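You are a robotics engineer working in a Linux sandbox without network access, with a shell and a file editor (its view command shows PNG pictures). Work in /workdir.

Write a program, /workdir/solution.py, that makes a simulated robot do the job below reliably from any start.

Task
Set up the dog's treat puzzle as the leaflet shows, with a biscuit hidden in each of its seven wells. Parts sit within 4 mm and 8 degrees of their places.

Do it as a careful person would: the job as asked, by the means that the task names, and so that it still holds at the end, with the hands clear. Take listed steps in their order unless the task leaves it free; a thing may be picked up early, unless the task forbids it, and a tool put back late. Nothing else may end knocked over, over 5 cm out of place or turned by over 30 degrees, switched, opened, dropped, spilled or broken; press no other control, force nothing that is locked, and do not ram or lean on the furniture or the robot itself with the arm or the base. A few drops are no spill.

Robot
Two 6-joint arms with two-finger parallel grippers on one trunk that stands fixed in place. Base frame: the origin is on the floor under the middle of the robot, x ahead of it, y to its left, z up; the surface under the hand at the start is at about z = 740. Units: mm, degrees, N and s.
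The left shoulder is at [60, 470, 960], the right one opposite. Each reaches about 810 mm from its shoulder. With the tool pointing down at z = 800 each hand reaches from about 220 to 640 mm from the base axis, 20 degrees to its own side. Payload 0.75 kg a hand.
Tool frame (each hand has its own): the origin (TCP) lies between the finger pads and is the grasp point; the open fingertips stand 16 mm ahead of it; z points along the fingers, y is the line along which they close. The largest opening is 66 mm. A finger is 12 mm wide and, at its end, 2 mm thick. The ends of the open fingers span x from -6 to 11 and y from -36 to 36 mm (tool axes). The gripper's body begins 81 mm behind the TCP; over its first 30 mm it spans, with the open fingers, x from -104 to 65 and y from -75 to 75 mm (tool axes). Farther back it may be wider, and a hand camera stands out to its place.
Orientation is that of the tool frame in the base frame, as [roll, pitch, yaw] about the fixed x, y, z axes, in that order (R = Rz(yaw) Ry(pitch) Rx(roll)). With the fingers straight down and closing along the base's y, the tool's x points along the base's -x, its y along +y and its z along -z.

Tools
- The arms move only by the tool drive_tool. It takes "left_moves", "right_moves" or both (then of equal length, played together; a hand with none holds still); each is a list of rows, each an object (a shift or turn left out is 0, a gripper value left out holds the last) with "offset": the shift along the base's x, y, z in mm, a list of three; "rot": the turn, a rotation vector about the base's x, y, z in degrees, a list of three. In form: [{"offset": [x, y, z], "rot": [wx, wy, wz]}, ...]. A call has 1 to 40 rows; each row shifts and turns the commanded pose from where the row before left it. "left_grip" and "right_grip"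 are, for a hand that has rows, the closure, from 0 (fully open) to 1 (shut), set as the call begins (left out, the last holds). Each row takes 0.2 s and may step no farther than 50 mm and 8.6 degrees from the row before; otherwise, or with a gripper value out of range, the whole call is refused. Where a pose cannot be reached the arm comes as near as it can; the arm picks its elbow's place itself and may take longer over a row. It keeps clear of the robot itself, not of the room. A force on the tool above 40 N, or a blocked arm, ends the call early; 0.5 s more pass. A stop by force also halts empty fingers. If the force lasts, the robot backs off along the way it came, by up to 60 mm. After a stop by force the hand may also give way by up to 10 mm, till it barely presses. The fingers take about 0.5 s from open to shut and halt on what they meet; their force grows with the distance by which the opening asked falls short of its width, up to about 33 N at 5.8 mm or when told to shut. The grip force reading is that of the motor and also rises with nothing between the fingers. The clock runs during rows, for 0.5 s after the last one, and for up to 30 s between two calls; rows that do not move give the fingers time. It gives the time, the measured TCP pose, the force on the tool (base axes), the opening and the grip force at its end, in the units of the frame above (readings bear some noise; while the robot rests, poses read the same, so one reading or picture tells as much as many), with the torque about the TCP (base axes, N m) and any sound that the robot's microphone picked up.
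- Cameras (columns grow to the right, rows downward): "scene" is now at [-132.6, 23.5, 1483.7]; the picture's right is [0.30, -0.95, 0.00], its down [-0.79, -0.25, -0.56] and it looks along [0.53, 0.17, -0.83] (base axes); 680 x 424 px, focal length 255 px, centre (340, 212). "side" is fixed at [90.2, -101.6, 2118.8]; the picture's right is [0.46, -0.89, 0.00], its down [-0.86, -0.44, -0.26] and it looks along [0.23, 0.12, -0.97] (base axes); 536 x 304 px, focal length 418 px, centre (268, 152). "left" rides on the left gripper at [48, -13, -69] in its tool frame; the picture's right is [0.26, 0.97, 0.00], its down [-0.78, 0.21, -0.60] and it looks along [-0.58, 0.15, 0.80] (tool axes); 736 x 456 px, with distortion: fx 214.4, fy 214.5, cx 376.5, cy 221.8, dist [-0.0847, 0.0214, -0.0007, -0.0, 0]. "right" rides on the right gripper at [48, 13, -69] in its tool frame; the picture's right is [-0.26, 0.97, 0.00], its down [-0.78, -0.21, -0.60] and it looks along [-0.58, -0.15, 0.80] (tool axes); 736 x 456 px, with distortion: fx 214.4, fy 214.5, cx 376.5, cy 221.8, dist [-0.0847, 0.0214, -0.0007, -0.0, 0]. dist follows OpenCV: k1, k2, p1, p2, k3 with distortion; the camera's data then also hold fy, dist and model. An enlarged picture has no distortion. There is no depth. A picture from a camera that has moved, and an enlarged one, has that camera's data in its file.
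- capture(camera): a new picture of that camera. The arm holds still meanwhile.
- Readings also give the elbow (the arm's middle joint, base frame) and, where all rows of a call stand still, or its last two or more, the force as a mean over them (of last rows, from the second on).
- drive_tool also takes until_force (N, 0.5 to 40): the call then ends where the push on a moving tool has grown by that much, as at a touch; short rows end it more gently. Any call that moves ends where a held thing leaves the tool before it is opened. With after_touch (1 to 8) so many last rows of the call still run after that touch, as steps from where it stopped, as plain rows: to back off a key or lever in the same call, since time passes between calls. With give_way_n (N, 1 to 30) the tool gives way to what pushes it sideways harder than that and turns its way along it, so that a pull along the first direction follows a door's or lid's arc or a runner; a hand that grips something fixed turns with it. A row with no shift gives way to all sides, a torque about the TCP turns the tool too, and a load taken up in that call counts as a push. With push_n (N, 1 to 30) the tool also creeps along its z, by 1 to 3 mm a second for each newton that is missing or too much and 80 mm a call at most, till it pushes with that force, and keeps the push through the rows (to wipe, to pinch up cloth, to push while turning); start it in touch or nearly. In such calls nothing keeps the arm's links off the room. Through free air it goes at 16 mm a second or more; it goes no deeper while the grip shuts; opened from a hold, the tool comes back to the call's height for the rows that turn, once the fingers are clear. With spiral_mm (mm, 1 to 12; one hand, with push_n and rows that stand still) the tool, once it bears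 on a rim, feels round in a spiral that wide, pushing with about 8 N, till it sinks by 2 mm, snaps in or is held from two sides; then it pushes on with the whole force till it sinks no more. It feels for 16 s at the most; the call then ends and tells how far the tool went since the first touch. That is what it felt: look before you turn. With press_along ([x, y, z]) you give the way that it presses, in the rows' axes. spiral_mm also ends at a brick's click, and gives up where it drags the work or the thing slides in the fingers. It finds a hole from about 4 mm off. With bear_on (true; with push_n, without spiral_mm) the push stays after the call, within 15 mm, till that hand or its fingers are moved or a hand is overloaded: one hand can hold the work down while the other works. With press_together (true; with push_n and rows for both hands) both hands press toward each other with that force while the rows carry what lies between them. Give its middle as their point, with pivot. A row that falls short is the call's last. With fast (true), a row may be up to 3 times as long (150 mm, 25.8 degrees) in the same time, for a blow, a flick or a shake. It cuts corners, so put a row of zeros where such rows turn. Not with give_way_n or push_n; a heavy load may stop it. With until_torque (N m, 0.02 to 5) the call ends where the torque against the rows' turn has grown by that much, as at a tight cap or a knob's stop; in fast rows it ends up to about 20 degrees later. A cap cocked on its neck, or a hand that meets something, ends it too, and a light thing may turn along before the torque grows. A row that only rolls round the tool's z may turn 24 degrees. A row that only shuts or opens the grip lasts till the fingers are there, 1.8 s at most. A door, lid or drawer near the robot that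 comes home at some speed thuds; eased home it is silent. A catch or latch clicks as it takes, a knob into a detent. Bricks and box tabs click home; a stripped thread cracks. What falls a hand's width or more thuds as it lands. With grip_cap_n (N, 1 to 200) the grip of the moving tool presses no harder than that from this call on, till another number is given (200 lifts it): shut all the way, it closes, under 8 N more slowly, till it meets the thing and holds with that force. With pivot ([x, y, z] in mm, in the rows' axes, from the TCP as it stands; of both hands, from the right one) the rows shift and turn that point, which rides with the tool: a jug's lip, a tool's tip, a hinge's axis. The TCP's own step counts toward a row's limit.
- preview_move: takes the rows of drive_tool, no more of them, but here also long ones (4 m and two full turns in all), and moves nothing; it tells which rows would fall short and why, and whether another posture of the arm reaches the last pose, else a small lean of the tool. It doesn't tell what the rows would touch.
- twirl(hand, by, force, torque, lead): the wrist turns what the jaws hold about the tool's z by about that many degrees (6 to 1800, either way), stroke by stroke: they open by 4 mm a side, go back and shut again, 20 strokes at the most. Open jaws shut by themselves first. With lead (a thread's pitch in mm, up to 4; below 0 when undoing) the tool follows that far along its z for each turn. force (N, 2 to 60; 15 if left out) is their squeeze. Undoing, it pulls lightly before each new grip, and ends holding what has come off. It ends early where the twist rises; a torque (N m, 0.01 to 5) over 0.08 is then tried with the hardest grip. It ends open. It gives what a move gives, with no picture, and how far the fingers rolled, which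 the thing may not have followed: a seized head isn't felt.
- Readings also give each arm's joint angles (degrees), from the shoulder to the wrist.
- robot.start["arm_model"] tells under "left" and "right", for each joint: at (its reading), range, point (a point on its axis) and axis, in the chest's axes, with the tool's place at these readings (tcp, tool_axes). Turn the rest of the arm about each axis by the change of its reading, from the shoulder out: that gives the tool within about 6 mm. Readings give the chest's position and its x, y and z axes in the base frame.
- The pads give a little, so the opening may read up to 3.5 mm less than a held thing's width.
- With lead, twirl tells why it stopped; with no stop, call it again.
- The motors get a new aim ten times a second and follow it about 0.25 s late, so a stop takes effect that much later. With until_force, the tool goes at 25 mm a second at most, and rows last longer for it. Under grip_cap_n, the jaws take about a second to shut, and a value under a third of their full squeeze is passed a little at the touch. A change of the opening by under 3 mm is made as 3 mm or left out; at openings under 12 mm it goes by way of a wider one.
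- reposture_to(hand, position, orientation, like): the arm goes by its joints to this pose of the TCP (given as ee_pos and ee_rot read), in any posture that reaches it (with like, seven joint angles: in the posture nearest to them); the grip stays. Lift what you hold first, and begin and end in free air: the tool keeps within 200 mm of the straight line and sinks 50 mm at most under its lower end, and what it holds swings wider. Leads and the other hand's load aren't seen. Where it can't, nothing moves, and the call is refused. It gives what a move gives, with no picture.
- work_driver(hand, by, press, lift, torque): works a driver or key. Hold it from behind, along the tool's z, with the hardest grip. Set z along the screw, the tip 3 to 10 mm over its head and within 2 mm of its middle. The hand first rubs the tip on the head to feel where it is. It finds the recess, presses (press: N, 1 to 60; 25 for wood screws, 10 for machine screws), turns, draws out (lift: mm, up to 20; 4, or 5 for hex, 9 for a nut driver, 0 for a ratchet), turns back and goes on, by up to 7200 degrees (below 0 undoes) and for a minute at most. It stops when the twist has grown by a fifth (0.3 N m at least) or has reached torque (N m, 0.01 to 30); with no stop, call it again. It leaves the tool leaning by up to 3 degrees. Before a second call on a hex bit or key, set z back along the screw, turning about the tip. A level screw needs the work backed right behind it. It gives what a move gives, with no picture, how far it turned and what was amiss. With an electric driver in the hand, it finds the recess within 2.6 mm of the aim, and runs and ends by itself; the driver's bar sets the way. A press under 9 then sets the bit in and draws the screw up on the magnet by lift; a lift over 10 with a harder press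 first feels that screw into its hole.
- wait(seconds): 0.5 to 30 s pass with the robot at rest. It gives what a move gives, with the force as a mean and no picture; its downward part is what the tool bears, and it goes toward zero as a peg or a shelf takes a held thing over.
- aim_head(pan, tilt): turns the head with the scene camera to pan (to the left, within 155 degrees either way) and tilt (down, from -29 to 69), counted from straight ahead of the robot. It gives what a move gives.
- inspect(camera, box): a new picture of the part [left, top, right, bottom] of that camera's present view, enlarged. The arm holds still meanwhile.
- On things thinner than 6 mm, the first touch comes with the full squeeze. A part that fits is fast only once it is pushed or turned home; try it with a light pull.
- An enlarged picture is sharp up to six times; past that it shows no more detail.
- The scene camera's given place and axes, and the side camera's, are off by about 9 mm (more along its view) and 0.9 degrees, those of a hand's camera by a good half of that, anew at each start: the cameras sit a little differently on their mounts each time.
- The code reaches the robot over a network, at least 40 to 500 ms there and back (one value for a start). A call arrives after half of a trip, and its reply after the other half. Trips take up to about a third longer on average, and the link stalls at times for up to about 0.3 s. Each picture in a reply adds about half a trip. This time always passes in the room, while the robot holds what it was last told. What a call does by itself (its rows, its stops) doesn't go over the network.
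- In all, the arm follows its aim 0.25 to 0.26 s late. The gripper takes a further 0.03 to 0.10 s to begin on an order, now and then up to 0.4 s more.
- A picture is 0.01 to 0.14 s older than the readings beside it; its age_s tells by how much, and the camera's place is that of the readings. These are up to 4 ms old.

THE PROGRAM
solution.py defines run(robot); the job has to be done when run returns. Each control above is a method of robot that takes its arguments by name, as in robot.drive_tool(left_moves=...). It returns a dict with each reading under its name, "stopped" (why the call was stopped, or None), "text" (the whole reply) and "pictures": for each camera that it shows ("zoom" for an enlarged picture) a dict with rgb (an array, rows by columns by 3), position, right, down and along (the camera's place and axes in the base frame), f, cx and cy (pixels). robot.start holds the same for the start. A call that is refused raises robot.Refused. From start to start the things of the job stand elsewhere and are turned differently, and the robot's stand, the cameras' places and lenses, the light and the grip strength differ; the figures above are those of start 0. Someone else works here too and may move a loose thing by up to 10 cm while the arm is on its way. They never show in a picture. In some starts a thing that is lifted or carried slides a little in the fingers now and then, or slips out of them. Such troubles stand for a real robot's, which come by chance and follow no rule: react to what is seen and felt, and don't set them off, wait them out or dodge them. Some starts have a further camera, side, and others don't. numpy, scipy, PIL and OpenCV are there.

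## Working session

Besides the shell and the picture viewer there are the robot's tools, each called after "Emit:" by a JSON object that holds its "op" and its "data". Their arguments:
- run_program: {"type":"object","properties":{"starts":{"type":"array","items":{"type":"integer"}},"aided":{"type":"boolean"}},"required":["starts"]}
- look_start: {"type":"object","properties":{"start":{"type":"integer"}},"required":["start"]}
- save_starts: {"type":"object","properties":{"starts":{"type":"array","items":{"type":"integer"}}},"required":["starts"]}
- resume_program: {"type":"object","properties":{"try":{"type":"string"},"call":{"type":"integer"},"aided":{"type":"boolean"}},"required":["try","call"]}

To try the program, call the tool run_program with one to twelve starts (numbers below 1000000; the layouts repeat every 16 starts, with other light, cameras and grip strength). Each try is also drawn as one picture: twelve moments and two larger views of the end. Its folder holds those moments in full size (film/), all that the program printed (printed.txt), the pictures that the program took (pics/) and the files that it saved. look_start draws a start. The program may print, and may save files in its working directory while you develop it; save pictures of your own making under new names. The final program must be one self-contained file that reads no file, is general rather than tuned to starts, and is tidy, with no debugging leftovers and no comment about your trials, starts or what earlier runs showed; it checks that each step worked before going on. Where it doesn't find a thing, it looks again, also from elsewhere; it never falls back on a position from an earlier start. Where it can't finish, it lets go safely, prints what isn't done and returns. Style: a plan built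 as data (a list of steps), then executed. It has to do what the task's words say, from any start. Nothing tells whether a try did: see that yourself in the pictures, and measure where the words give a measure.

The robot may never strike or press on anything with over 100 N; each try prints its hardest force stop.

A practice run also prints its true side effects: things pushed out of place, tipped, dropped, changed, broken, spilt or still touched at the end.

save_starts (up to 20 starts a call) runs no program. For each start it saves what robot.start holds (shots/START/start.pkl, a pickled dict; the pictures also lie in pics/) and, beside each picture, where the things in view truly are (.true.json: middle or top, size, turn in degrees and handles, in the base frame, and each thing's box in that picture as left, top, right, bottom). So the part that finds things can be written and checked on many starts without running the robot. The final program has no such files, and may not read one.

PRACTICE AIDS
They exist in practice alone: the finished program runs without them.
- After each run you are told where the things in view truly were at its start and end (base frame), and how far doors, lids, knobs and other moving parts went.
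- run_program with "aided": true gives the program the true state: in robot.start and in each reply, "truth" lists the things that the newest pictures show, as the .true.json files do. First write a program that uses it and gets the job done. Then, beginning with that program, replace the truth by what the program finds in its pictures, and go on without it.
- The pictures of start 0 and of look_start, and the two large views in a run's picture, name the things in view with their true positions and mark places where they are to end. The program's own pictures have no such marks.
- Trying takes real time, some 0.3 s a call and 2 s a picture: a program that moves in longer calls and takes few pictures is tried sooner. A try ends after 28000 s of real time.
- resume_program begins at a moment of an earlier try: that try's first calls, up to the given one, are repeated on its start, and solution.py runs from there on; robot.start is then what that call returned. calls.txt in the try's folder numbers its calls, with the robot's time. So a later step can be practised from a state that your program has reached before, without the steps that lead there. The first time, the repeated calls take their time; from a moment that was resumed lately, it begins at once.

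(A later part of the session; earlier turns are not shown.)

View /workdir/pics/m1.png

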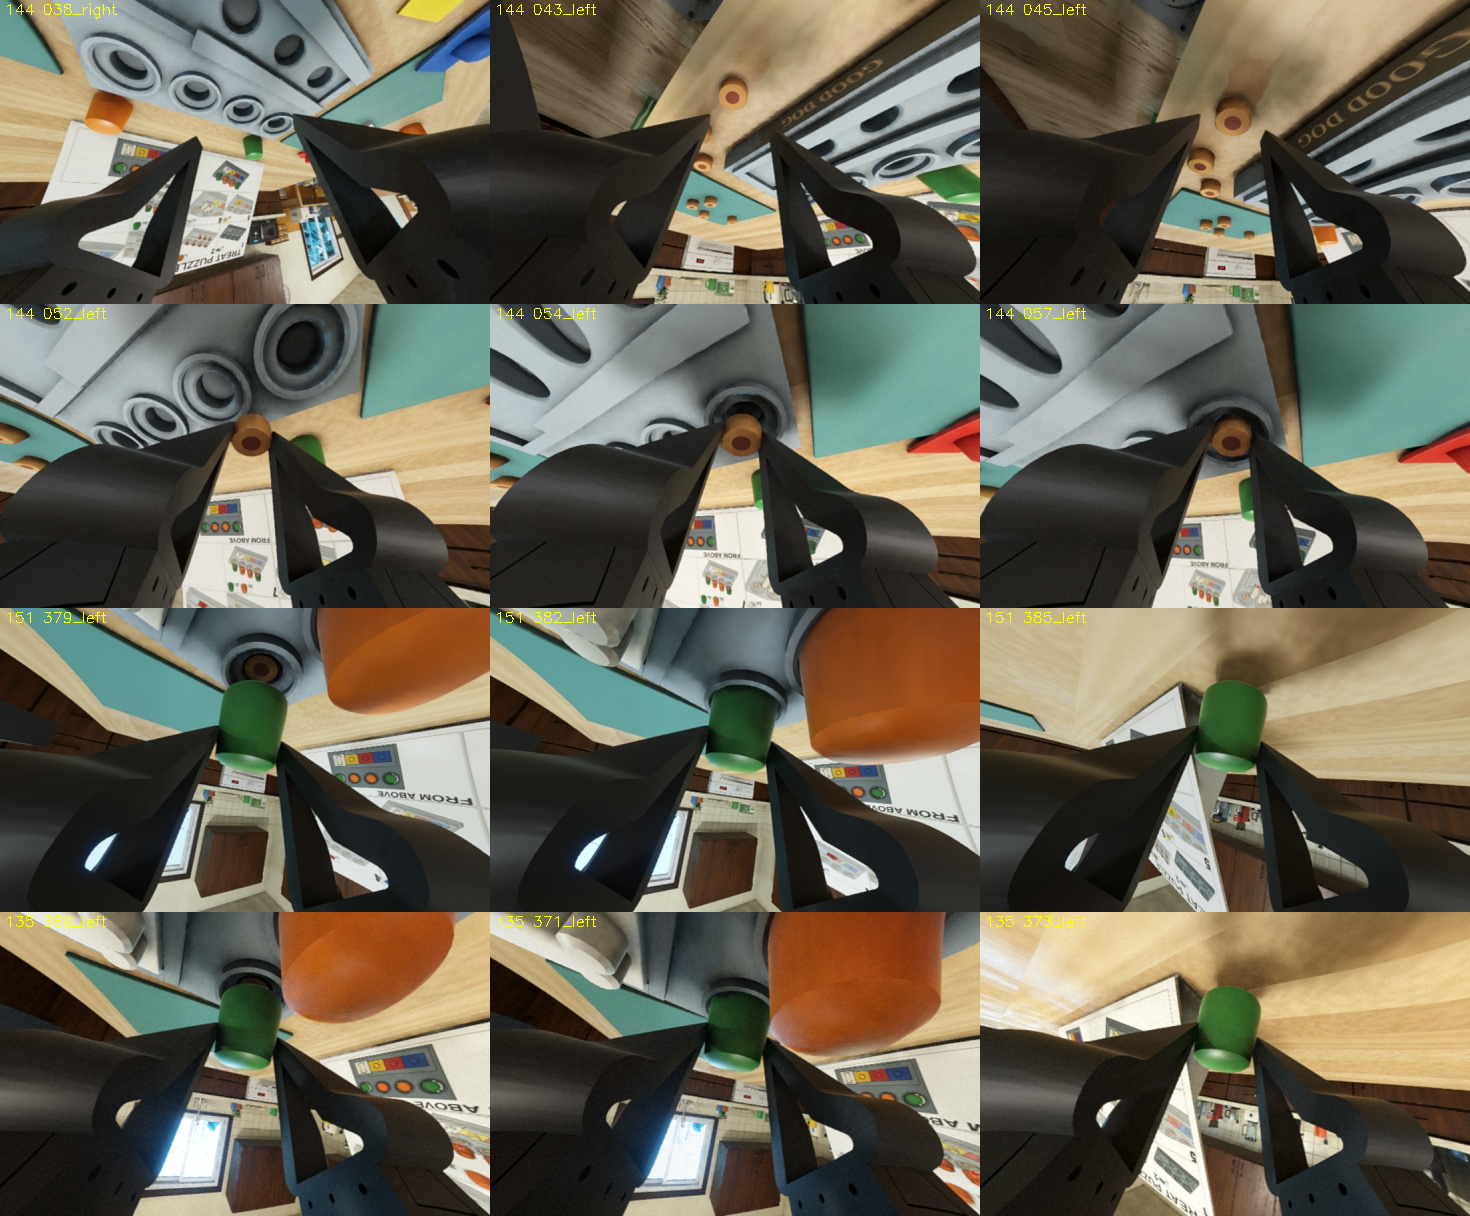

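```bash
cd /workdir; cmp solution.py old/solution_v7.py && echo same; sed -n 1,32p solution.py; grep -n -i "trial\|debug\|todo\|truth\|open(\|pickle\|earlier" solution.py
```

```text
same
"""Sets up the dog's treat puzzle as its leaflet shows.

The plan is a list of steps (leaflet_plan), which a Job carries out. The head's camera finds the board and the parts,
and the hands' cameras guide each grip and each placing by fitting the things' shapes to their pictures. A step counts
as done only when a picture shows its part in place; after a setback everything is looked at anew.
"""

import itertools
from collections import Counter
from contextlib import suppress
from dataclasses import dataclass
from functools import cached_property, lru_cache

import cv2
import numpy as np
from scipy.spatial.transform import Rotation

# ---------------------------------------------------------------- rigid motions
# Poses are 4 x 4 matrices in mm. A small motion is six numbers: a rotation
# vector (radians), then a shift, both in the axes of the thing that moves.

DEG = np.pi / 180
UP = np.array([0.0, 0.0, 1.0])
TABLE = 740.0


def pose(position=(0, 0, 0), rotation=np.eye(3)):
    T = np.zeros(np.broadcast_shapes(np.shape(position)[:-1], np.shape(rotation)[:-2]) + (4, 4))
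    T[..., :3, :3], T[..., :3, 3], T[..., 3, 3] = rotation, position, 1
    return T
```

Emit:
{"op": "run_program", "data": {"starts": [152,153,154,155,156,157,158,159,160,161,162,163]}}

```text
start 152: the program ran to its end; ended at 791 s after 344 calls; force stops 0; side effects: none; picture: runs/038_start152/film.png
truly, at the start (base frame, mm): dog puzzle board middle [450.0, -10.0, 759.0], turned -90.0 degrees; round dog biscuit middle [393.0, -462.0, 747.0], turned -167.0 degrees; round dog biscuit middle [306.0, -39.0, 747.0], turned -2.0 degrees; round dog biscuit middle [285.0, -249.0, 747.0], turned -138.0 degrees; round dog biscuit middle [597.0, -500.0, 747.0], turned 177.0 degrees; round dog biscuit middle [402.0, -280.0, 754.0], turned 90.0 degrees; round dog biscuit middle [669.0, -330.0, 747.0], turned -38.0 degrees; round dog biscuit middle [314.0, -89.0, 747.0], turned -179.0 degrees; blue sliding cover middle [485.0, 234.0, 760.0], turned 74.0 degrees; red sliding cover middle [338.0, 206.0, 760.0], turned 76.0 degrees; yellow sliding cover middle [304.0, 89.0, 753.0], turned -19.0 degrees; bone stop block middle [455.0, 505.0, 754.0], turned -96.0 degrees; green hiding cup middle [589.0, 57.0, 762.0], turned -119.0 degrees; orange hiding cup middle [593.0, -69.0, 762.0], turned -101.0 degrees; orange hiding cup middle [477.0, -322.0, 769.0], turned 3.0 degrees; green hiding cup middle [523.0, -216.0, 769.0], turned 155.0 degrees
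truly, at the end (base frame, mm): dog puzzle board middle [450.0, -10.0, 759.0], turned -90.0 degrees; round dog biscuit middle [495.0, -42.0, 757.0], turned 163.0 degrees; round dog biscuit middle [495.0, 87.0, 757.0], turned 17.0 degrees; round dog biscuit middle [495.0, -107.0, 757.0], turned -128.0 degrees; round dog biscuit middle [406.0, -37.0, 757.0], turned 69.0 degrees; round dog biscuit middle [495.0, 21.0, 757.0], turned -9.0 degrees; round dog biscuit middle [407.0, 71.0, 757.0], turned -129.0 degrees; blue sliding cover middle [406.0, 72.0, 781.0], turned 90.0 degrees; red sliding cover middle [406.0, 18.0, 781.0], turned 91.0 degrees; yellow sliding cover middle [407.0, -36.0, 781.0], turned -89.0 degrees; bone stop block middle [406.0, -92.0, 782.0], turned 90.0 degrees; green hiding cup middle [496.0, 86.0, 790.0], turned -95.0 degrees; orange hiding cup middle [495.0, 21.0, 790.0], turned -91.0 degrees; orange hiding cup middle [495.0, -42.0, 790.0], turned 22.0 degrees; green hiding cup middle [496.0, -106.0, 790.0], turned 165.0 degrees; biscuit mat middle [440.0, -280.0, 743.0], turned -90.0 degrees

start 153: the program ran to its end; ended at 940 s after 362 calls; force stops 0; side effects: none; picture: runs/038_start153/film.png
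truly, at the start (base frame, mm): dog puzzle board middle [450.0, -10.0, 759.0], turned -90.0 degrees; round dog biscuit middle [311.0, -122.0, 747.0], turned 156.0 degrees; round dog biscuit middle [492.0, -264.0, 754.0], turned 147.0 degrees; round dog biscuit middle [612.0, -189.0, 747.0], turned -6.0 degrees; round dog biscuit middle [284.0, -252.0, 747.0], turned -63.0 degrees; round dog biscuit middle [404.0, -291.0, 754.0], turned 90.0 degrees; round dog biscuit middle [431.0, -342.0, 754.0], turned 72.0 degrees; round dog biscuit middle [576.0, -71.0, 747.0], turned -153.0 degrees; blue sliding cover middle [421.0, 189.0, 760.0], turned -88.0 degrees; red sliding cover middle [457.0, 390.0, 753.0], turned 14.0 degrees; yellow sliding cover middle [315.0, -56.0, 753.0], turned -6.0 degrees; bone stop block middle [337.0, 425.0, 754.0], turned 86.0 degrees; green hiding cup middle [528.0, 320.0, 769.0], turned 102.0 degrees; orange hiding cup middle [276.0, 252.0, 768.0], turned 169.0 degrees; orange hiding cup middle [572.0, -460.0, 762.0], turned 26.0 degrees; green hiding cup middle [707.0, -286.0, 762.0], turned -21.0 degrees
truly, at the end (base frame, mm): dog puzzle board middle [450.0, -10.0, 759.0], turned -90.0 degrees; round dog biscuit middle [495.0, 87.0, 757.0], turned -164.0 degrees; round dog biscuit middle [406.0, 16.0, 757.0], turned 127.0 degrees; round dog biscuit middle [406.0, 71.0, 757.0], turned -5.0 degrees; round dog biscuit middle [496.0, -105.0, 757.0], turned -21.0 degrees; round dog biscuit middle [496.0, -42.0, 757.0], turned 151.0 degrees; round dog biscuit middle [407.0, -38.0, 757.0], turned 64.0 degrees; round dog biscuit middle [496.0, 23.0, 757.0], turned -116.0 degrees; blue sliding cover middle [408.0, 71.0, 781.0], turned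 -90.0 degrees; red sliding cover middle [406.0, 18.0, 781.0], turned -90.0 degrees; yellow sliding cover middle [407.0, -35.0, 781.0], turned -90.0 degrees; bone stop block middle [407.0, -90.0, 782.0], turned 90.0 degrees; green hiding cup middle [495.0, 86.0, 790.0], turned 83.0 degrees; orange hiding cup middle [495.0, 23.0, 790.0], turned -59.0 degrees; orange hiding cup middle [497.0, -43.0, 790.0], turned 65.0 degrees; green hiding cup middle [496.0, -107.0, 790.0], turned 10.0 degrees
Setback: stopped in row 10 (left hand): the held thing left the tool; the commanded pose is now the measured one

start 154: the program ran to its end; ended at 1123 s after 379 calls; force stops 0; side effects: none; picture: runs/038_start154/film.png
truly, at the start (base frame, mm): dog puzzle board middle [453.0, -7.0, 759.0], turned -91.0 degrees; round dog biscuit middle [386.0, -531.0, 747.0], turned 127.0 degrees; round dog biscuit middle [311.0, -120.0, 747.0], turned -136.0 degrees; round dog biscuit middle [704.0, -335.0, 747.0], turned 165.0 degrees; round dog biscuit middle [499.0, -241.0, 754.0], turned -175.0 degrees; round dog biscuit middle [404.0, -278.0, 754.0], turned 88.0 degrees; round dog biscuit middle [580.0, -197.0, 752.0], turned -145.0 degrees; round dog biscuit middle [542.0, -261.0, 754.0], turned 66.0 degrees; blue sliding cover middle [664.0, 307.0, 753.0], turned -42.0 degrees; red sliding cover middle [483.0, 201.0, 760.0], turned -10.0 degrees; yellow sliding cover middle [298.0, 324.0, 759.0], turned -21.0 degrees; bone stop block middle [484.0, 308.0, 761.0], turned -136.0 degrees; green hiding cup middle [388.0, 406.0, 762.0], turned -169.0 degrees; orange hiding cup middle [557.0, 177.0, 769.0], turned 139.0 degrees; orange hiding cup middle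 [281.0, -342.0, 762.0], turned -153.0 degrees; green hiding cup middle [511.0, -548.0, 762.0], turned 137.0 degrees
truly, at the end (base frame, mm): dog puzzle board middle [452.0, -6.0, 759.0], turned -91.0 degrees; round dog biscuit middle [408.0, -34.0, 757.0], turned 153.0 degrees; round dog biscuit middle [499.0, 89.0, 757.0], turned -106.0 degrees; round dog biscuit middle [495.0, -104.0, 757.0], turned -125.0 degrees; round dog biscuit middle [499.0, 23.0, 757.0], turned 151.0 degrees; round dog biscuit middle [410.0, 21.0, 757.0], turned -126.0 degrees; round dog biscuit middle [496.0, -40.0, 757.0], turned -159.0 degrees; round dog biscuit middle [411.0, 75.0, 757.0], turned 105.0 degrees; blue sliding cover middle [412.0, 77.0, 781.0], turned -91.0 degrees; red sliding cover middle [410.0, 24.0, 781.0], turned -91.0 degrees; yellow sliding cover middle [410.0, -29.0, 781.0], turned -91.0 degrees; bone stop block middle [408.0, -85.0, 782.0], turned 88.0 degrees; green hiding cup middle [500.0, 89.0, 790.0], turned 157.0 degrees; orange hiding cup middle [500.0, 24.0, 790.0], turned 118.0 degrees; orange hiding cup middle [498.0, -40.0, 790.0], turned -56.0 degrees; green hiding cup middle [496.0, -104.0, 790.0], turned -175.0 degrees
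Setback: stopped in row 12 (left hand): the held thing left the tool; the commanded pose is now the measured one

start 155: the program ran to its end; ended at 950 s after 372 calls; force stops 0; side effects: none; picture: runs/038_start155/film.png
truly, at the start (base frame, mm): dog puzzle board middle [439.0, 31.0, 759.0], turned -86.0 degrees; round dog biscuit middle [504.0, -295.0, 754.0], turned 162.0 degrees; round dog biscuit middle [270.0, -184.0, 747.0], turned 65.0 degrees; round dog biscuit middle [595.0, -92.0, 747.0], turned -16.0 degrees; round dog biscuit middle [289.0, -285.0, 747.0], turned 63.0 degrees; round dog biscuit middle [402.0, -230.0, 754.0], turned 90.0 degrees; round dog biscuit middle [293.0, -74.0, 747.0], turned 64.0 degrees; round dog biscuit middle [475.0, -220.0, 754.0], turned -87.0 degrees; blue sliding cover middle [400.0, 276.0, 760.0], turned 115.0 degrees; red sliding cover middle [454.0, 491.0, 753.0], turned 104.0 degrees; yellow sliding cover middle [315.0, 214.0, 760.0], turned 82.0 degrees; bone stop block middle [297.0, 356.0, 760.0], turned 149.0 degrees; green hiding cup middle [628.0, 491.0, 762.0], turned -28.0 degrees; orange hiding cup middle [707.0, 385.0, 762.0], turned -108.0 degrees; orange hiding cup middle [443.0, -159.0, 769.0], turned -148.0 degrees; green hiding cup middle [630.0, -509.0, 762.0], turned 153.0 degrees
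truly, at the end (base frame, mm): dog puzzle board middle [402.0, 24.0, 759.0], turned -81.0 degrees; round dog biscuit middle [356.0, 44.0, 757.0], turned 150.0 degrees; round dog biscuit middle [451.0, -1.0, 757.0], turned 3.0 degrees; round dog biscuit middle [462.0, -65.0, 757.0], turned -8.0 degrees; round dog biscuit middle [362.0, -8.0, 757.0], turned 82.0 degrees; round dog biscuit middle [433.0, 126.0, 757.0], turned -16.0 degrees; round dog biscuit middle [346.0, 97.0, 757.0], turned -117.0 degrees; blue sliding cover middle [348.0, 99.0, 781.0], turned 99.0 degrees; red sliding cover middle [354.0, 46.0, 781.0], turned 99.0 degrees; yellow sliding cover middle [364.0, -6.0, 781.0], turned 99.0 degrees; bone stop block middle [372.0, -61.0, 782.0], turned 98.0 degrees; green hiding cup middle [432.0, 127.0, 790.0], turned -70.0 degrees; orange hiding cup middle [442.0, 62.0, 790.0], turned -159.0 degrees; orange hiding cup middle [452.0, -1.0, 790.0], turned -140.0 degrees; green hiding cup middle [462.0, -64.0, 790.0], turned -157.0 degrees; cover mat middle [440.0, 300.0, 743.0], turned -90.0 degrees
Setback: the board is not where it was

start 156: the program ran to its end; ended at 893 s after 373 calls; force stops 0; side effects: none; picture: runs/038_start156/film.png
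truly, at the start (base frame, mm): dog puzzle board middle [502.0, 33.0, 759.0], turned -90.0 degrees; round dog biscuit middle [390.0, -421.0, 747.0], turned -143.0 degrees; round dog biscuit middle [358.0, -8.0, 747.0], turned -75.0 degrees; round dog biscuit middle [498.0, -297.0, 754.0], turned -41.0 degrees; round dog biscuit middle [342.0, 70.0, 747.0], turned 180.0 degrees; round dog biscuit middle [452.0, -230.0, 754.0], turned 90.0 degrees; round dog biscuit middle [570.0, -383.0, 747.0], turned 12.0 degrees; round dog biscuit middle [726.0, -237.0, 747.0], turned -155.0 degrees; blue sliding cover middle [526.0, 230.0, 760.0], turned 131.0 degrees; red sliding cover middle [364.0, 437.0, 753.0], turned -146.0 degrees; yellow sliding cover middle [366.0, 234.0, 760.0], turned -148.0 degrees; bone stop block middle [647.0, 153.0, 754.0], turned -101.0 degrees; green hiding cup middle [496.0, 343.0, 769.0], turned -122.0 degrees; orange hiding cup middle [672.0, 422.0, 762.0], turned -177.0 degrees; orange hiding cup middle [486.0, -428.0, 762.0], turned -52.0 degrees; green hiding cup middle [309.0, -282.0, 762.0], turned 24.0 degrees
truly, at the end (base frame, mm): dog puzzle board middle [502.0, 33.0, 759.0], turned -90.0 degrees; round dog biscuit middle [547.0, -62.0, 757.0], turned 178.0 degrees; round dog biscuit middle [547.0, 130.0, 757.0], turned -54.0 degrees; round dog biscuit middle [458.0, 115.0, 757.0], turned -130.0 degrees; round dog biscuit middle [458.0, 61.0, 757.0], turned 62.0 degrees; round dog biscuit middle [546.0, 1.0, 757.0], turned -124.0 degrees; blue sliding cover middle [460.0, 115.0, 781.0], turned 90.0 degrees; red sliding cover middle [460.0, 62.0, 781.0], turned 90.0 degrees; yellow sliding cover middle [458.0, 9.0, 781.0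], turned -90.0 degrees; bone stop block middle [458.0, -49.0, 782.0], turned 90.0 degrees; green hiding cup middle [548.0, 129.0, 790.0], turned -144.0 degrees; orange hiding cup middle [547.0, 66.0, 790.0], turned 122.0 degrees; orange hiding cup middle [547.0, 0.0, 790.0], turned 58.0 degrees; green hiding cup middle [548.0, -64.0, 790.0], turned 89.0 degrees; cover mat middle [490.0, 300.0, 743.0], turned -90.0 degrees

start 157: the program ran to its end; ended at 1027 s after 440 calls; force stops 0; side effects: none; picture: runs/038_start157/film.png
truly, at the start (base frame, mm): dog puzzle board middle [475.0, -13.0, 759.0], turned -83.0 degrees; round dog biscuit middle [328.0, -59.0, 747.0], turned -17.0 degrees; round dog biscuit middle [399.0, -491.0, 747.0], turned 17.0 degrees; round dog biscuit middle [302.0, -130.0, 747.0], turned -116.0 degrees; round dog biscuit middle [274.0, -264.0, 747.0], turned -23.0 degrees; round dog biscuit middle [402.0, -280.0, 754.0], turned 90.0 degrees; round dog biscuit middle [395.0, -386.0, 752.0], turned -177.0 degrees; round dog biscuit middle [441.0, -545.0, 747.0], turned 139.0 degrees; blue sliding cover middle [487.0, 180.0, 760.0], turned 25.0 degrees; red sliding cover middle [310.0, 201.0, 760.0], turned -116.0 degrees; yellow sliding cover middle [319.0, 76.0, 753.0], turned -5.0 degrees; bone stop block middle [465.0, 461.0, 754.0], turned -98.0 degrees; green hiding cup middle [557.0, 292.0, 769.0], turned -9.0 degrees; orange hiding cup middle [638.0, 392.0, 762.0], turned -68.0 degrees; orange hiding cup middle [536.0, -378.0, 769.0], turned 39.0 degrees; green hiding cup middle [552.0, -215.0, 769.0], turned 76.0 degrees
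truly, at the end (base frame, mm): dog puzzle board middle [475.0, -14.0, 759.0], turned -83.0 degrees; round dog biscuit middle [509.0, 87.0, 757.0], turned 0.0 degrees; round dog biscuit middle [436.0, -47.0, 757.0], turned 30.0 degrees; round dog biscuit middle [422.0, 62.0, 757.0], turned -38.0 degrees; round dog biscuit middle [531.0, -104.0, 757.0], turned -112.0 degrees; round dog biscuit middle [516.0, 24.0, 757.0], turned 127.0 degrees; round dog biscuit middle [523.0, -41.0, 757.0], turned -67.0 degrees; round dog biscuit middle [428.0, 7.0, 757.0], turned 149.0 degrees; blue sliding cover middle [421.0, 62.0, 781.0], turned -83.0 degrees; red sliding cover middle [428.0, 10.0, 781.0], turned -83.0 degrees; yellow sliding cover middle [435.0, -43.0, 781.0], turned -83.0 degrees; bone stop block middle [441.0, -100.0, 782.0], turned 97.0 degrees; green hiding cup middle [508.0, 88.0, 790.0], turned -31.0 degrees; orange hiding cup middle [516.0, 24.0, 790.0], turned -127.0 degrees; orange hiding cup middle [524.0, -41.0, 790.0], turned 92.0 degrees; green hiding cup middle [532.0, -104.0, 790.0], turned 80.0 degrees
Setback: stopped in row 9 (left hand): the held thing left the tool; the commanded pose is now the measured one

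start 158: the program ran to its end; ended at 830 s after 354 calls; force stops 0; side effects: none; picture: runs/038_start158/film.png
truly, at the start (base frame, mm): dog puzzle board middle [446.0, 11.0, 759.0], turned -90.0 degrees; round dog biscuit middle [451.0, -475.0, 747.0], turned -103.0 degrees; round dog biscuit middle [272.0, -142.0, 747.0], turned -76.0 degrees; round dog biscuit middle [318.0, -19.0, 747.0], turned -52.0 degrees; round dog biscuit middle [286.0, 85.0, 747.0], turned -48.0 degrees; round dog biscuit middle [402.0, -280.0, 754.0], turned 90.0 degrees; round dog biscuit middle [317.0, -322.0, 754.0], turned -39.0 degrees; round dog biscuit middle [645.0, -482.0, 747.0], turned 153.0 degrees; blue sliding cover middle [440.0, 205.0, 760.0], turned -90.0 degrees; red sliding cover middle [309.0, 223.0, 760.0], turned -83.0 degrees; yellow sliding cover middle [461.0, 445.0, 753.0], turned -112.0 degrees; bone stop block middle [340.0, 348.0, 760.0], turned -77.0 degrees; green hiding cup middle [554.0, 360.0, 766.0], turned 1.0 degrees; orange hiding cup middle [604.0, 126.0, 762.0], turned 80.0 degrees; orange hiding cup middle [506.0, -302.0, 769.0], turned -149.0 degrees; green hiding cup middle [603.0, 51.0, 762.0], turned -32.0 degrees
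truly, at the end (base frame, mm): dog puzzle board middle [446.0, 11.0, 759.0], turned -90.0 degrees; round dog biscuit middle [492.0, -23.0, 757.0], turned -102.0 degrees; round dog biscuit middle [491.0, 44.0, 757.0], turned -36.0 degrees; round dog biscuit middle [402.0, 93.0, 757.0], turned 11.0 degrees; round dog biscuit middle [492.0, 108.0, 757.0], turned -30.0 degrees; round dog biscuit middle [490.0, -85.0, 757.0], turned -33.0 degrees; round dog biscuit middle [402.0, 38.0, 757.0], turned 165.0 degrees; blue sliding cover middle [405.0, 93.0, 781.0], turned -90.0 degrees; red sliding cover middle [403.0, 40.0, 781.0], turned 90.0 degrees; yellow sliding cover middle [402.0, -13.0, 781.0], turned -90.0 degrees; bone stop block middle [403.0, -70.0, 782.0], turned 90.0 degrees; green hiding cup middle [493.0, 107.0, 790.0], turned -27.0 degrees; orange hiding cup middle [492.0, 43.0, 790.0], turned 51.0 degrees; orange hiding cup middle [491.0, -22.0, 790.0], turned -119.0 degrees; green hiding cup middle [491.0, -86.0, 790.0], turned -98.0 degrees; biscuit mat middle [440.0, -280.0, 743.0], turned -90.0 degrees

start 159: the program ran to its end; ended at 956 s after 367 calls; force stops 0; side effects: none; picture: runs/038_start159/film.png
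truly, at the start (base frame, mm): dog puzzle board middle [450.0, -110.0, 759.0], turned -90.0 degrees; round dog biscuit middle [277.0, -447.0, 747.0], turned -28.0 degrees; round dog biscuit middle [563.0, -524.0, 747.0], turned -125.0 degrees; round dog biscuit middle [354.0, -371.0, 754.0], turned 107.0 degrees; round dog biscuit middle [532.0, -288.0, 754.0], turned -49.0 degrees; round dog biscuit middle [402.0, -380.0, 754.0], turned 90.0 degrees; round dog biscuit middle [632.0, -304.0, 747.0], turned -70.0 degrees; round dog biscuit middle [676.0, -487.0, 747.0], turned -94.0 degrees; blue sliding cover middle [519.0, 131.0, 760.0], turned 77.0 degrees; red sliding cover middle [518.0, 218.0, 760.0], turned -178.0 degrees; yellow sliding cover middle [310.0, -129.0, 753.0], turned -17.0 degrees; bone stop block middle [413.0, 213.0, 761.0], turned -70.0 degrees; green hiding cup middle [377.0, 299.0, 762.0], turned -53.0 degrees; orange hiding cup middle [301.0, -22.0, 762.0], turned -37.0 degrees; orange hiding cup middle [344.0, -272.0, 768.0], turned 166.0 degrees; green hiding cup middle [619.0, -167.0, 762.0], turned 175.0 degrees
truly, at the end (base frame, mm): dog puzzle board middle [450.0, -110.0, 759.0], turned -90.0 degrees; round dog biscuit middle [496.0, -143.0, 757.0], turned -58.0 degrees; round dog biscuit middle [405.0, -82.0, 757.0], turned 97.0 degrees; round dog biscuit middle [406.0, -138.0, 757.0], turned -50.0 degrees; round dog biscuit middle [406.0, -29.0, 757.0], turned 79.0 degrees; round dog biscuit middle [497.0, -207.0, 757.0], turned -49.0 degrees; round dog biscuit middle [495.0, -14.0, 757.0], turned -44.0 degrees; blue sliding cover middle [407.0, -28.0, 781.0], turned 90.0 degrees; red sliding cover middle [406.0, -81.0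, 781.0], turned 90.0 degrees; yellow sliding cover middle [408.0, -134.0, 781.0], turned -90.0 degrees; bone stop block middle [406.0, -190.0, 782.0], turned 90.0 degrees; green hiding cup middle [496.0, -207.0, 790.0], turned -104.0 degrees; orange hiding cup middle [495.0, -78.0, 790.0], turned -61.0 degrees; orange hiding cup middle [495.0, -142.0, 790.0], turned -129.0 degrees; green hiding cup middle [495.0, -14.0, 790.0], turned -164.0 degrees; biscuit mat middle [440.0, -380.0, 743.0], turned -90.0 degrees

start 160: the program ran to its end; ended at 996 s after 385 calls; force stops 0; side effects: none; picture: runs/038_start160/film.png
truly, at the start (base frame, mm): dog puzzle board middle [458.0, -20.0, 759.0], turned -89.0 degrees; round dog biscuit middle [302.0, -101.0, 747.0], turned 102.0 degrees; round dog biscuit middle [527.0, -290.0, 754.0], turned -160.0 degrees; round dog biscuit middle [297.0, -40.0, 747.0], turned -101.0 degrees; round dog biscuit middle [456.0, -317.0, 754.0], turned -144.0 degrees; round dog biscuit middle [402.0, -280.0, 754.0], turned 90.0 degrees; round dog biscuit middle [337.0, -145.0, 747.0], turned -177.0 degrees; round dog biscuit middle [418.0, -236.0, 754.0], turned 137.0 degrees; blue sliding cover middle [296.0, 189.0, 759.0], turned 117.0 degrees; red sliding cover middle [586.0, 297.0, 759.0], turned -25.0 degrees; yellow sliding cover middle [298.0, 96.0, 753.0], turned 115.0 degrees; bone stop block middle [440.0, 300.0, 761.0], turned -91.0 degrees; green hiding cup middle [597.0, 100.0, 762.0], turned -91.0 degrees; orange hiding cup middle [360.0, 446.0, 762.0], turned -4.0 degrees; orange hiding cup middle [601.0, -141.0, 762.0], turned -91.0 degrees; green hiding cup middle [280.0, -264.0, 762.0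], turned 30.0 degrees
truly, at the end (base frame, mm): dog puzzle board middle [458.0, -20.0, 759.0], turned -89.0 degrees; round dog biscuit middle [415.0, 61.0, 757.0], turned 161.0 degrees; round dog biscuit middle [504.0, 12.0, 757.0], turned -108.0 degrees; round dog biscuit middle [504.0, 76.0, 757.0], turned -85.0 degrees; round dog biscuit middle [413.0, 6.0, 757.0], turned -154.0 degrees; round dog biscuit middle [504.0, -115.0, 757.0], turned 100.0 degrees; round dog biscuit middle [504.0, -52.0, 757.0], turned 170.0 degrees; blue sliding cover middle [413.0, 61.0, 781.0], turned 91.0 degrees; red sliding cover middle [414.0, 8.0, 781.0], turned -89.0 degrees; yellow sliding cover middle [416.0, -45.0, 781.0], turned 91.0 degrees; bone stop block middle [415.0, -103.0, 782.0], turned 91.0 degrees; green hiding cup middle [502.0, 77.0, 790.0], turned -89.0 degrees; orange hiding cup middle [504.0, -52.0, 790.0], turned -20.0 degrees; orange hiding cup middle [503.0, 12.0, 790.0], turned -73.0 degrees; green hiding cup middle [504.0, -117.0, 790.0], turned 30.0 degrees; biscuit mat middle [440.0, -280.0, 743.0], turned -90.0 degrees

start 161: the program ran to its end; ended at 893 s after 374 calls; force stops 0; side effects: none; picture: runs/038_start161/film.png
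truly, at the start (base frame, mm): dog puzzle board middle [440.0, -57.0, 759.0], turned -89.0 degrees; round dog biscuit middle [458.0, -371.0, 754.0], turned -20.0 degrees; round dog biscuit middle [299.0, -487.0, 747.0], turned -125.0 degrees; round dog biscuit middle [507.0, -354.0, 754.0], turned -65.0 degrees; round dog biscuit middle [308.0, -174.0, 747.0], turned 131.0 degrees; round dog biscuit middle [402.0, -330.0, 754.0], turned 90.0 degrees; round dog biscuit middle [548.0, -520.0, 747.0], turned 123.0 degrees; round dog biscuit middle [293.0, -399.0, 747.0], turned 166.0 degrees; blue sliding cover middle [289.0, 274.0, 758.0], turned 89.0 degrees; red sliding cover middle [658.0, 337.0, 753.0], turned -134.0 degrees; yellow sliding cover middle [415.0, 144.0, 760.0], turned 136.0 degrees; bone stop block middle [502.0, 234.0, 761.0], turned -112.0 degrees; green hiding cup middle [699.0, 220.0, 762.0], turned -46.0 degrees; orange hiding cup middle [282.0, 59.0, 762.0], turned -97.0 degrees; orange hiding cup middle [375.0, -238.0, 769.0], turned -119.0 degrees; green hiding cup middle [631.0, -422.0, 762.0], turned -127.0 degrees
truly, at the end (base frame, mm): dog puzzle board middle [440.0, -57.0, 759.0], turned -89.0 degrees; round dog biscuit middle [484.0, -24.0, 757.0], turned 63.0 degrees; round dog biscuit middle [485.0, -88.0, 757.0], turned -83.0 degrees; round dog biscuit middle [395.0, 23.0, 757.0], turned -63.0 degrees; round dog biscuit middle [398.0, -86.0, 757.0], turned 93.0 degrees; round dog biscuit middle [482.0, 39.0, 757.0], turned -145.0 degrees; round dog biscuit middle [487.0, -153.0, 757.0], turned -122.0 degrees; blue sliding cover middle [394.0, 24.0, 781.0], turned 91.0 degrees; red sliding cover middle [396.0, -29.0, 781.0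], turned 92.0 degrees; yellow sliding cover middle [398.0, -82.0, 781.0], turned 92.0 degrees; bone stop block middle [398.0, -139.0, 782.0], turned 91.0 degrees; green hiding cup middle [488.0, -152.0, 790.0], turned -124.0 degrees; orange hiding cup middle [486.0, -24.0, 790.0], turned -118.0 degrees; orange hiding cup middle [486.0, -89.0, 790.0], turned -118.0 degrees; green hiding cup middle [483.0, 40.0, 790.0], turned -95.0 degrees; biscuit mat middle [440.0, -330.0, 743.0], turned -90.0 degrees

start 162: the program ran to its end; ended at 1673 s after 819 calls; force stops 0; side effects: none; picture: runs/038_start162/film.png
truly, at the start (base frame, mm): dog puzzle board middle [444.0, 6.0, 759.0], turned -90.0 degrees; round dog biscuit middle [558.0, -169.0, 751.0], turned 157.0 degrees; round dog biscuit middle [473.0, -332.0, 754.0], turned -152.0 degrees; round dog biscuit middle [407.0, -470.0, 747.0], turned 121.0 degrees; round dog biscuit middle [527.0, -236.0, 754.0], turned 84.0 degrees; round dog biscuit middle [402.0, -280.0, 754.0], turned 90.0 degrees; round dog biscuit middle [290.0, -432.0, 747.0], turned -110.0 degrees; round dog biscuit middle [307.0, -80.0, 747.0], turned 148.0 degrees; blue sliding cover middle [304.0, 91.0, 753.0], turned 13.0 degrees; red sliding cover middle [530.0, 278.0, 760.0], turned 44.0 degrees; yellow sliding cover middle [344.0, 244.0, 760.0], turned -170.0 degrees; bone stop block middle [375.0, 369.0, 758.0], turned 66.0 degrees; green hiding cup middle [711.0, 241.0, 762.0], turned 35.0 degrees; orange hiding cup middle [560.0, 383.0, 762.0], turned 41.0 degrees; orange hiding cup middle [702.0, -342.0, 762.0], turned -113.0 degrees; green hiding cup middle [282.0, -177.0, 762.0], turned -68.0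 degrees
truly, at the end (base frame, mm): dog puzzle board middle [444.0, 7.0, 759.0], turned -89.0 degrees; round dog biscuit middle [489.0, 40.0, 757.0], turned 146.0 degrees; round dog biscuit middle [401.0, -21.0, 757.0], turned -161.0 degrees; round dog biscuit middle [490.0, -26.0, 757.0], turned 100.0 degrees; round dog biscuit middle [400.0, 32.0, 757.0], turned 81.0 degrees; round dog biscuit middle [401.0, 88.0, 757.0], turned 99.0 degrees; round dog biscuit middle [492.0, -89.0, 757.0], turned 21.0 degrees; round dog biscuit middle [489.0, 104.0, 757.0], turned 172.0 degrees; blue sliding cover middle [402.0, 88.0, 781.0], turned -89.0 degrees; red sliding cover middle [400.0, 35.0, 781.0], turned 91.0 degrees; yellow sliding cover middle [402.0, -18.0, 781.0], turned 91.0 degrees; bone stop block middle [402.0, -74.0, 782.0], turned -90.0 degrees; green hiding cup middle [758.0, 204.0, 762.0], turned 75.0 degrees; orange hiding cup middle [489.0, 40.0, 790.0], turned 1.0 degrees; orange hiding cup middle [490.0, -25.0, 790.0], turned -83.0 degrees; green hiding cup middle [488.0, 104.0, 790.0], turned -59.0 degrees
Setback: stopped in row 10 (left hand): the held thing left the tool; the commanded pose is now the measured one
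Setback: the green cup is out of reach
Setback: the green cup is out of reach
Setback: the green cup is out of reach
Setback: the green cup is out of reach
Setback: the green cup is out of reach
Setback: the green cup is out of reach
Setback: the green cup is out of reach
Setback: the green cup is out of reach
Setback: the green cup is out of reach
Setback: the green cup is out of reach
Setback: the green cup is out of reach
Setback: the green cup is out of reach
Setback: the green cup is out of reach
Stopped: no way was found to put the green cup to (96.0, 46.0) on the board. Not done: put the green cup to (96.0, 46.0) on the board

start 163: the program ran to its end; ended at 814 s after 335 calls; force stops 0; side effects: none; picture: runs/038_start163/film.png
truly, at the start (base frame, mm): dog puzzle board middle [450.0, -10.0, 759.0], turned -90.0 degrees; round dog biscuit middle [340.0, -455.0, 747.0], turned 177.0 degrees; round dog biscuit middle [416.0, -213.0, 754.0], turned -108.0 degrees; round dog biscuit middle [269.0, -188.0, 747.0], turned 57.0 degrees; round dog biscuit middle [443.0, -391.0, 751.0], turned 70.0 degrees; round dog biscuit middle [402.0, -280.0, 754.0], turned 90.0 degrees; round dog biscuit middle [746.0, -461.0, 747.0], turned -108.0 degrees; round dog biscuit middle [526.0, -372.0, 754.0], turned 35.0 degrees; blue sliding cover middle [691.0, 418.0, 753.0], turned 65.0 degrees; red sliding cover middle [490.0, 162.0, 760.0], turned -93.0 degrees; yellow sliding cover middle [309.0, 94.0, 753.0], turned 135.0 degrees; bone stop block middle [682.0, 270.0, 754.0], turned -125.0 degrees; green hiding cup middle [445.0, 454.0, 762.0], turned 18.0 degrees; orange hiding cup middle [337.0, 175.0, 769.0], turned -177.0 degrees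; orange hiding cup middle [472.0, -274.0, 769.0], turned -119.0 degrees; green hiding cup middle [618.0, -79.0, 762.0], turned -6.0 degrees
truly, at the end (base frame, mm): dog puzzle board middle [450.0, -10.0, 759.0], turned -90.0 degrees; round dog biscuit middle [406.0, -37.0, 757.0], turned -174.0 degrees; round dog biscuit middle [495.0, 21.0, 757.0], turned -148.0 degrees; round dog biscuit middle [497.0, -42.0, 757.0], turned 145.0 degrees; round dog biscuit middle [496.0, 86.0, 757.0], turned 79.0 degrees; round dog biscuit middle [497.0, -106.0, 757.0], turned -16.0 degrees; round dog biscuit middle [407.0, 70.0, 757.0], turned 39.0 degrees; blue sliding cover middle [406.0, 72.0, 781.0], turned 90.0 degrees; red sliding cover middle [406.0, 19.0, 781.0], turned -90.0 degrees; yellow sliding cover middle [408.0, -34.0, 781.0], turned 90.0 degrees; bone stop block middle [406.0, -92.0, 782.0], turned 90.0 degrees; green hiding cup middle [495.0, 86.0, 790.0], turned -23.0 degrees; orange hiding cup middle [496.0, 22.0, 790.0], turned -149.0 degrees; orange hiding cup middle [497.0, -43.0, 790.0], turned -110.0 degrees; green hiding cup middle [495.0, -106.0, 790.0], turned 25.0 degrees; biscuit mat middle [440.0, -280.0, 743.0], turned -90.0 degrees
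```

```bash
cd /workdir
ls runs/038_start162/pics | grep png | sed -n 100,175p | tr '\n' ' '
```

```text
336_right.png 339_right.png 344_left.png 346_left.png 352_left.png 355_left.png 359_left.png 361_left.png 363_left.png 368_left.png 371_left.png 374_left.png 378_right.png 380_right.png 385_right.png 389_right.png 391_right.png 394_right.png 398_left.png 400_left.png 413_scene.png 414_zoom.png 416_scene.png 417_zoom.png 418_zoom.png 419_zoom.png 421_scene.png 422_zoom.png 423_zoom.png 424_zoom.png 426_scene.png 427_zoom.png 428_zoom.png 429_zoom.png 430_zoom.png 431_zoom.png 432_zoom.png 433_zoom.png 434_zoom.png 435_zoom.png 436_zoom.png 438_scene.png 439_zoom.png 440_zoom.png 441_zoom.png 442_zoom.png 443_zoom.png 444_zoom.png 445_zoom.png 446_zoom.png 448_scene.png 449_zoom.png 451_scene.png 452_zoom.png 453_zoom.png 454_zoom.png 456_scene.png 457_zoom.png 458_zoom.png 459_zoom.png 461_scene.png 462_zoom.png 463_zoom.png 464_zoom.png 465_zoom.png 466_zoom.png 467_zoom.png 468_zoom.png 469_zoom.png 470_zoom.png 471_zoom.png 473_scene.png 474_zoom.png 475_zoom.png 476_zoom.png 477_zoom.png 
```

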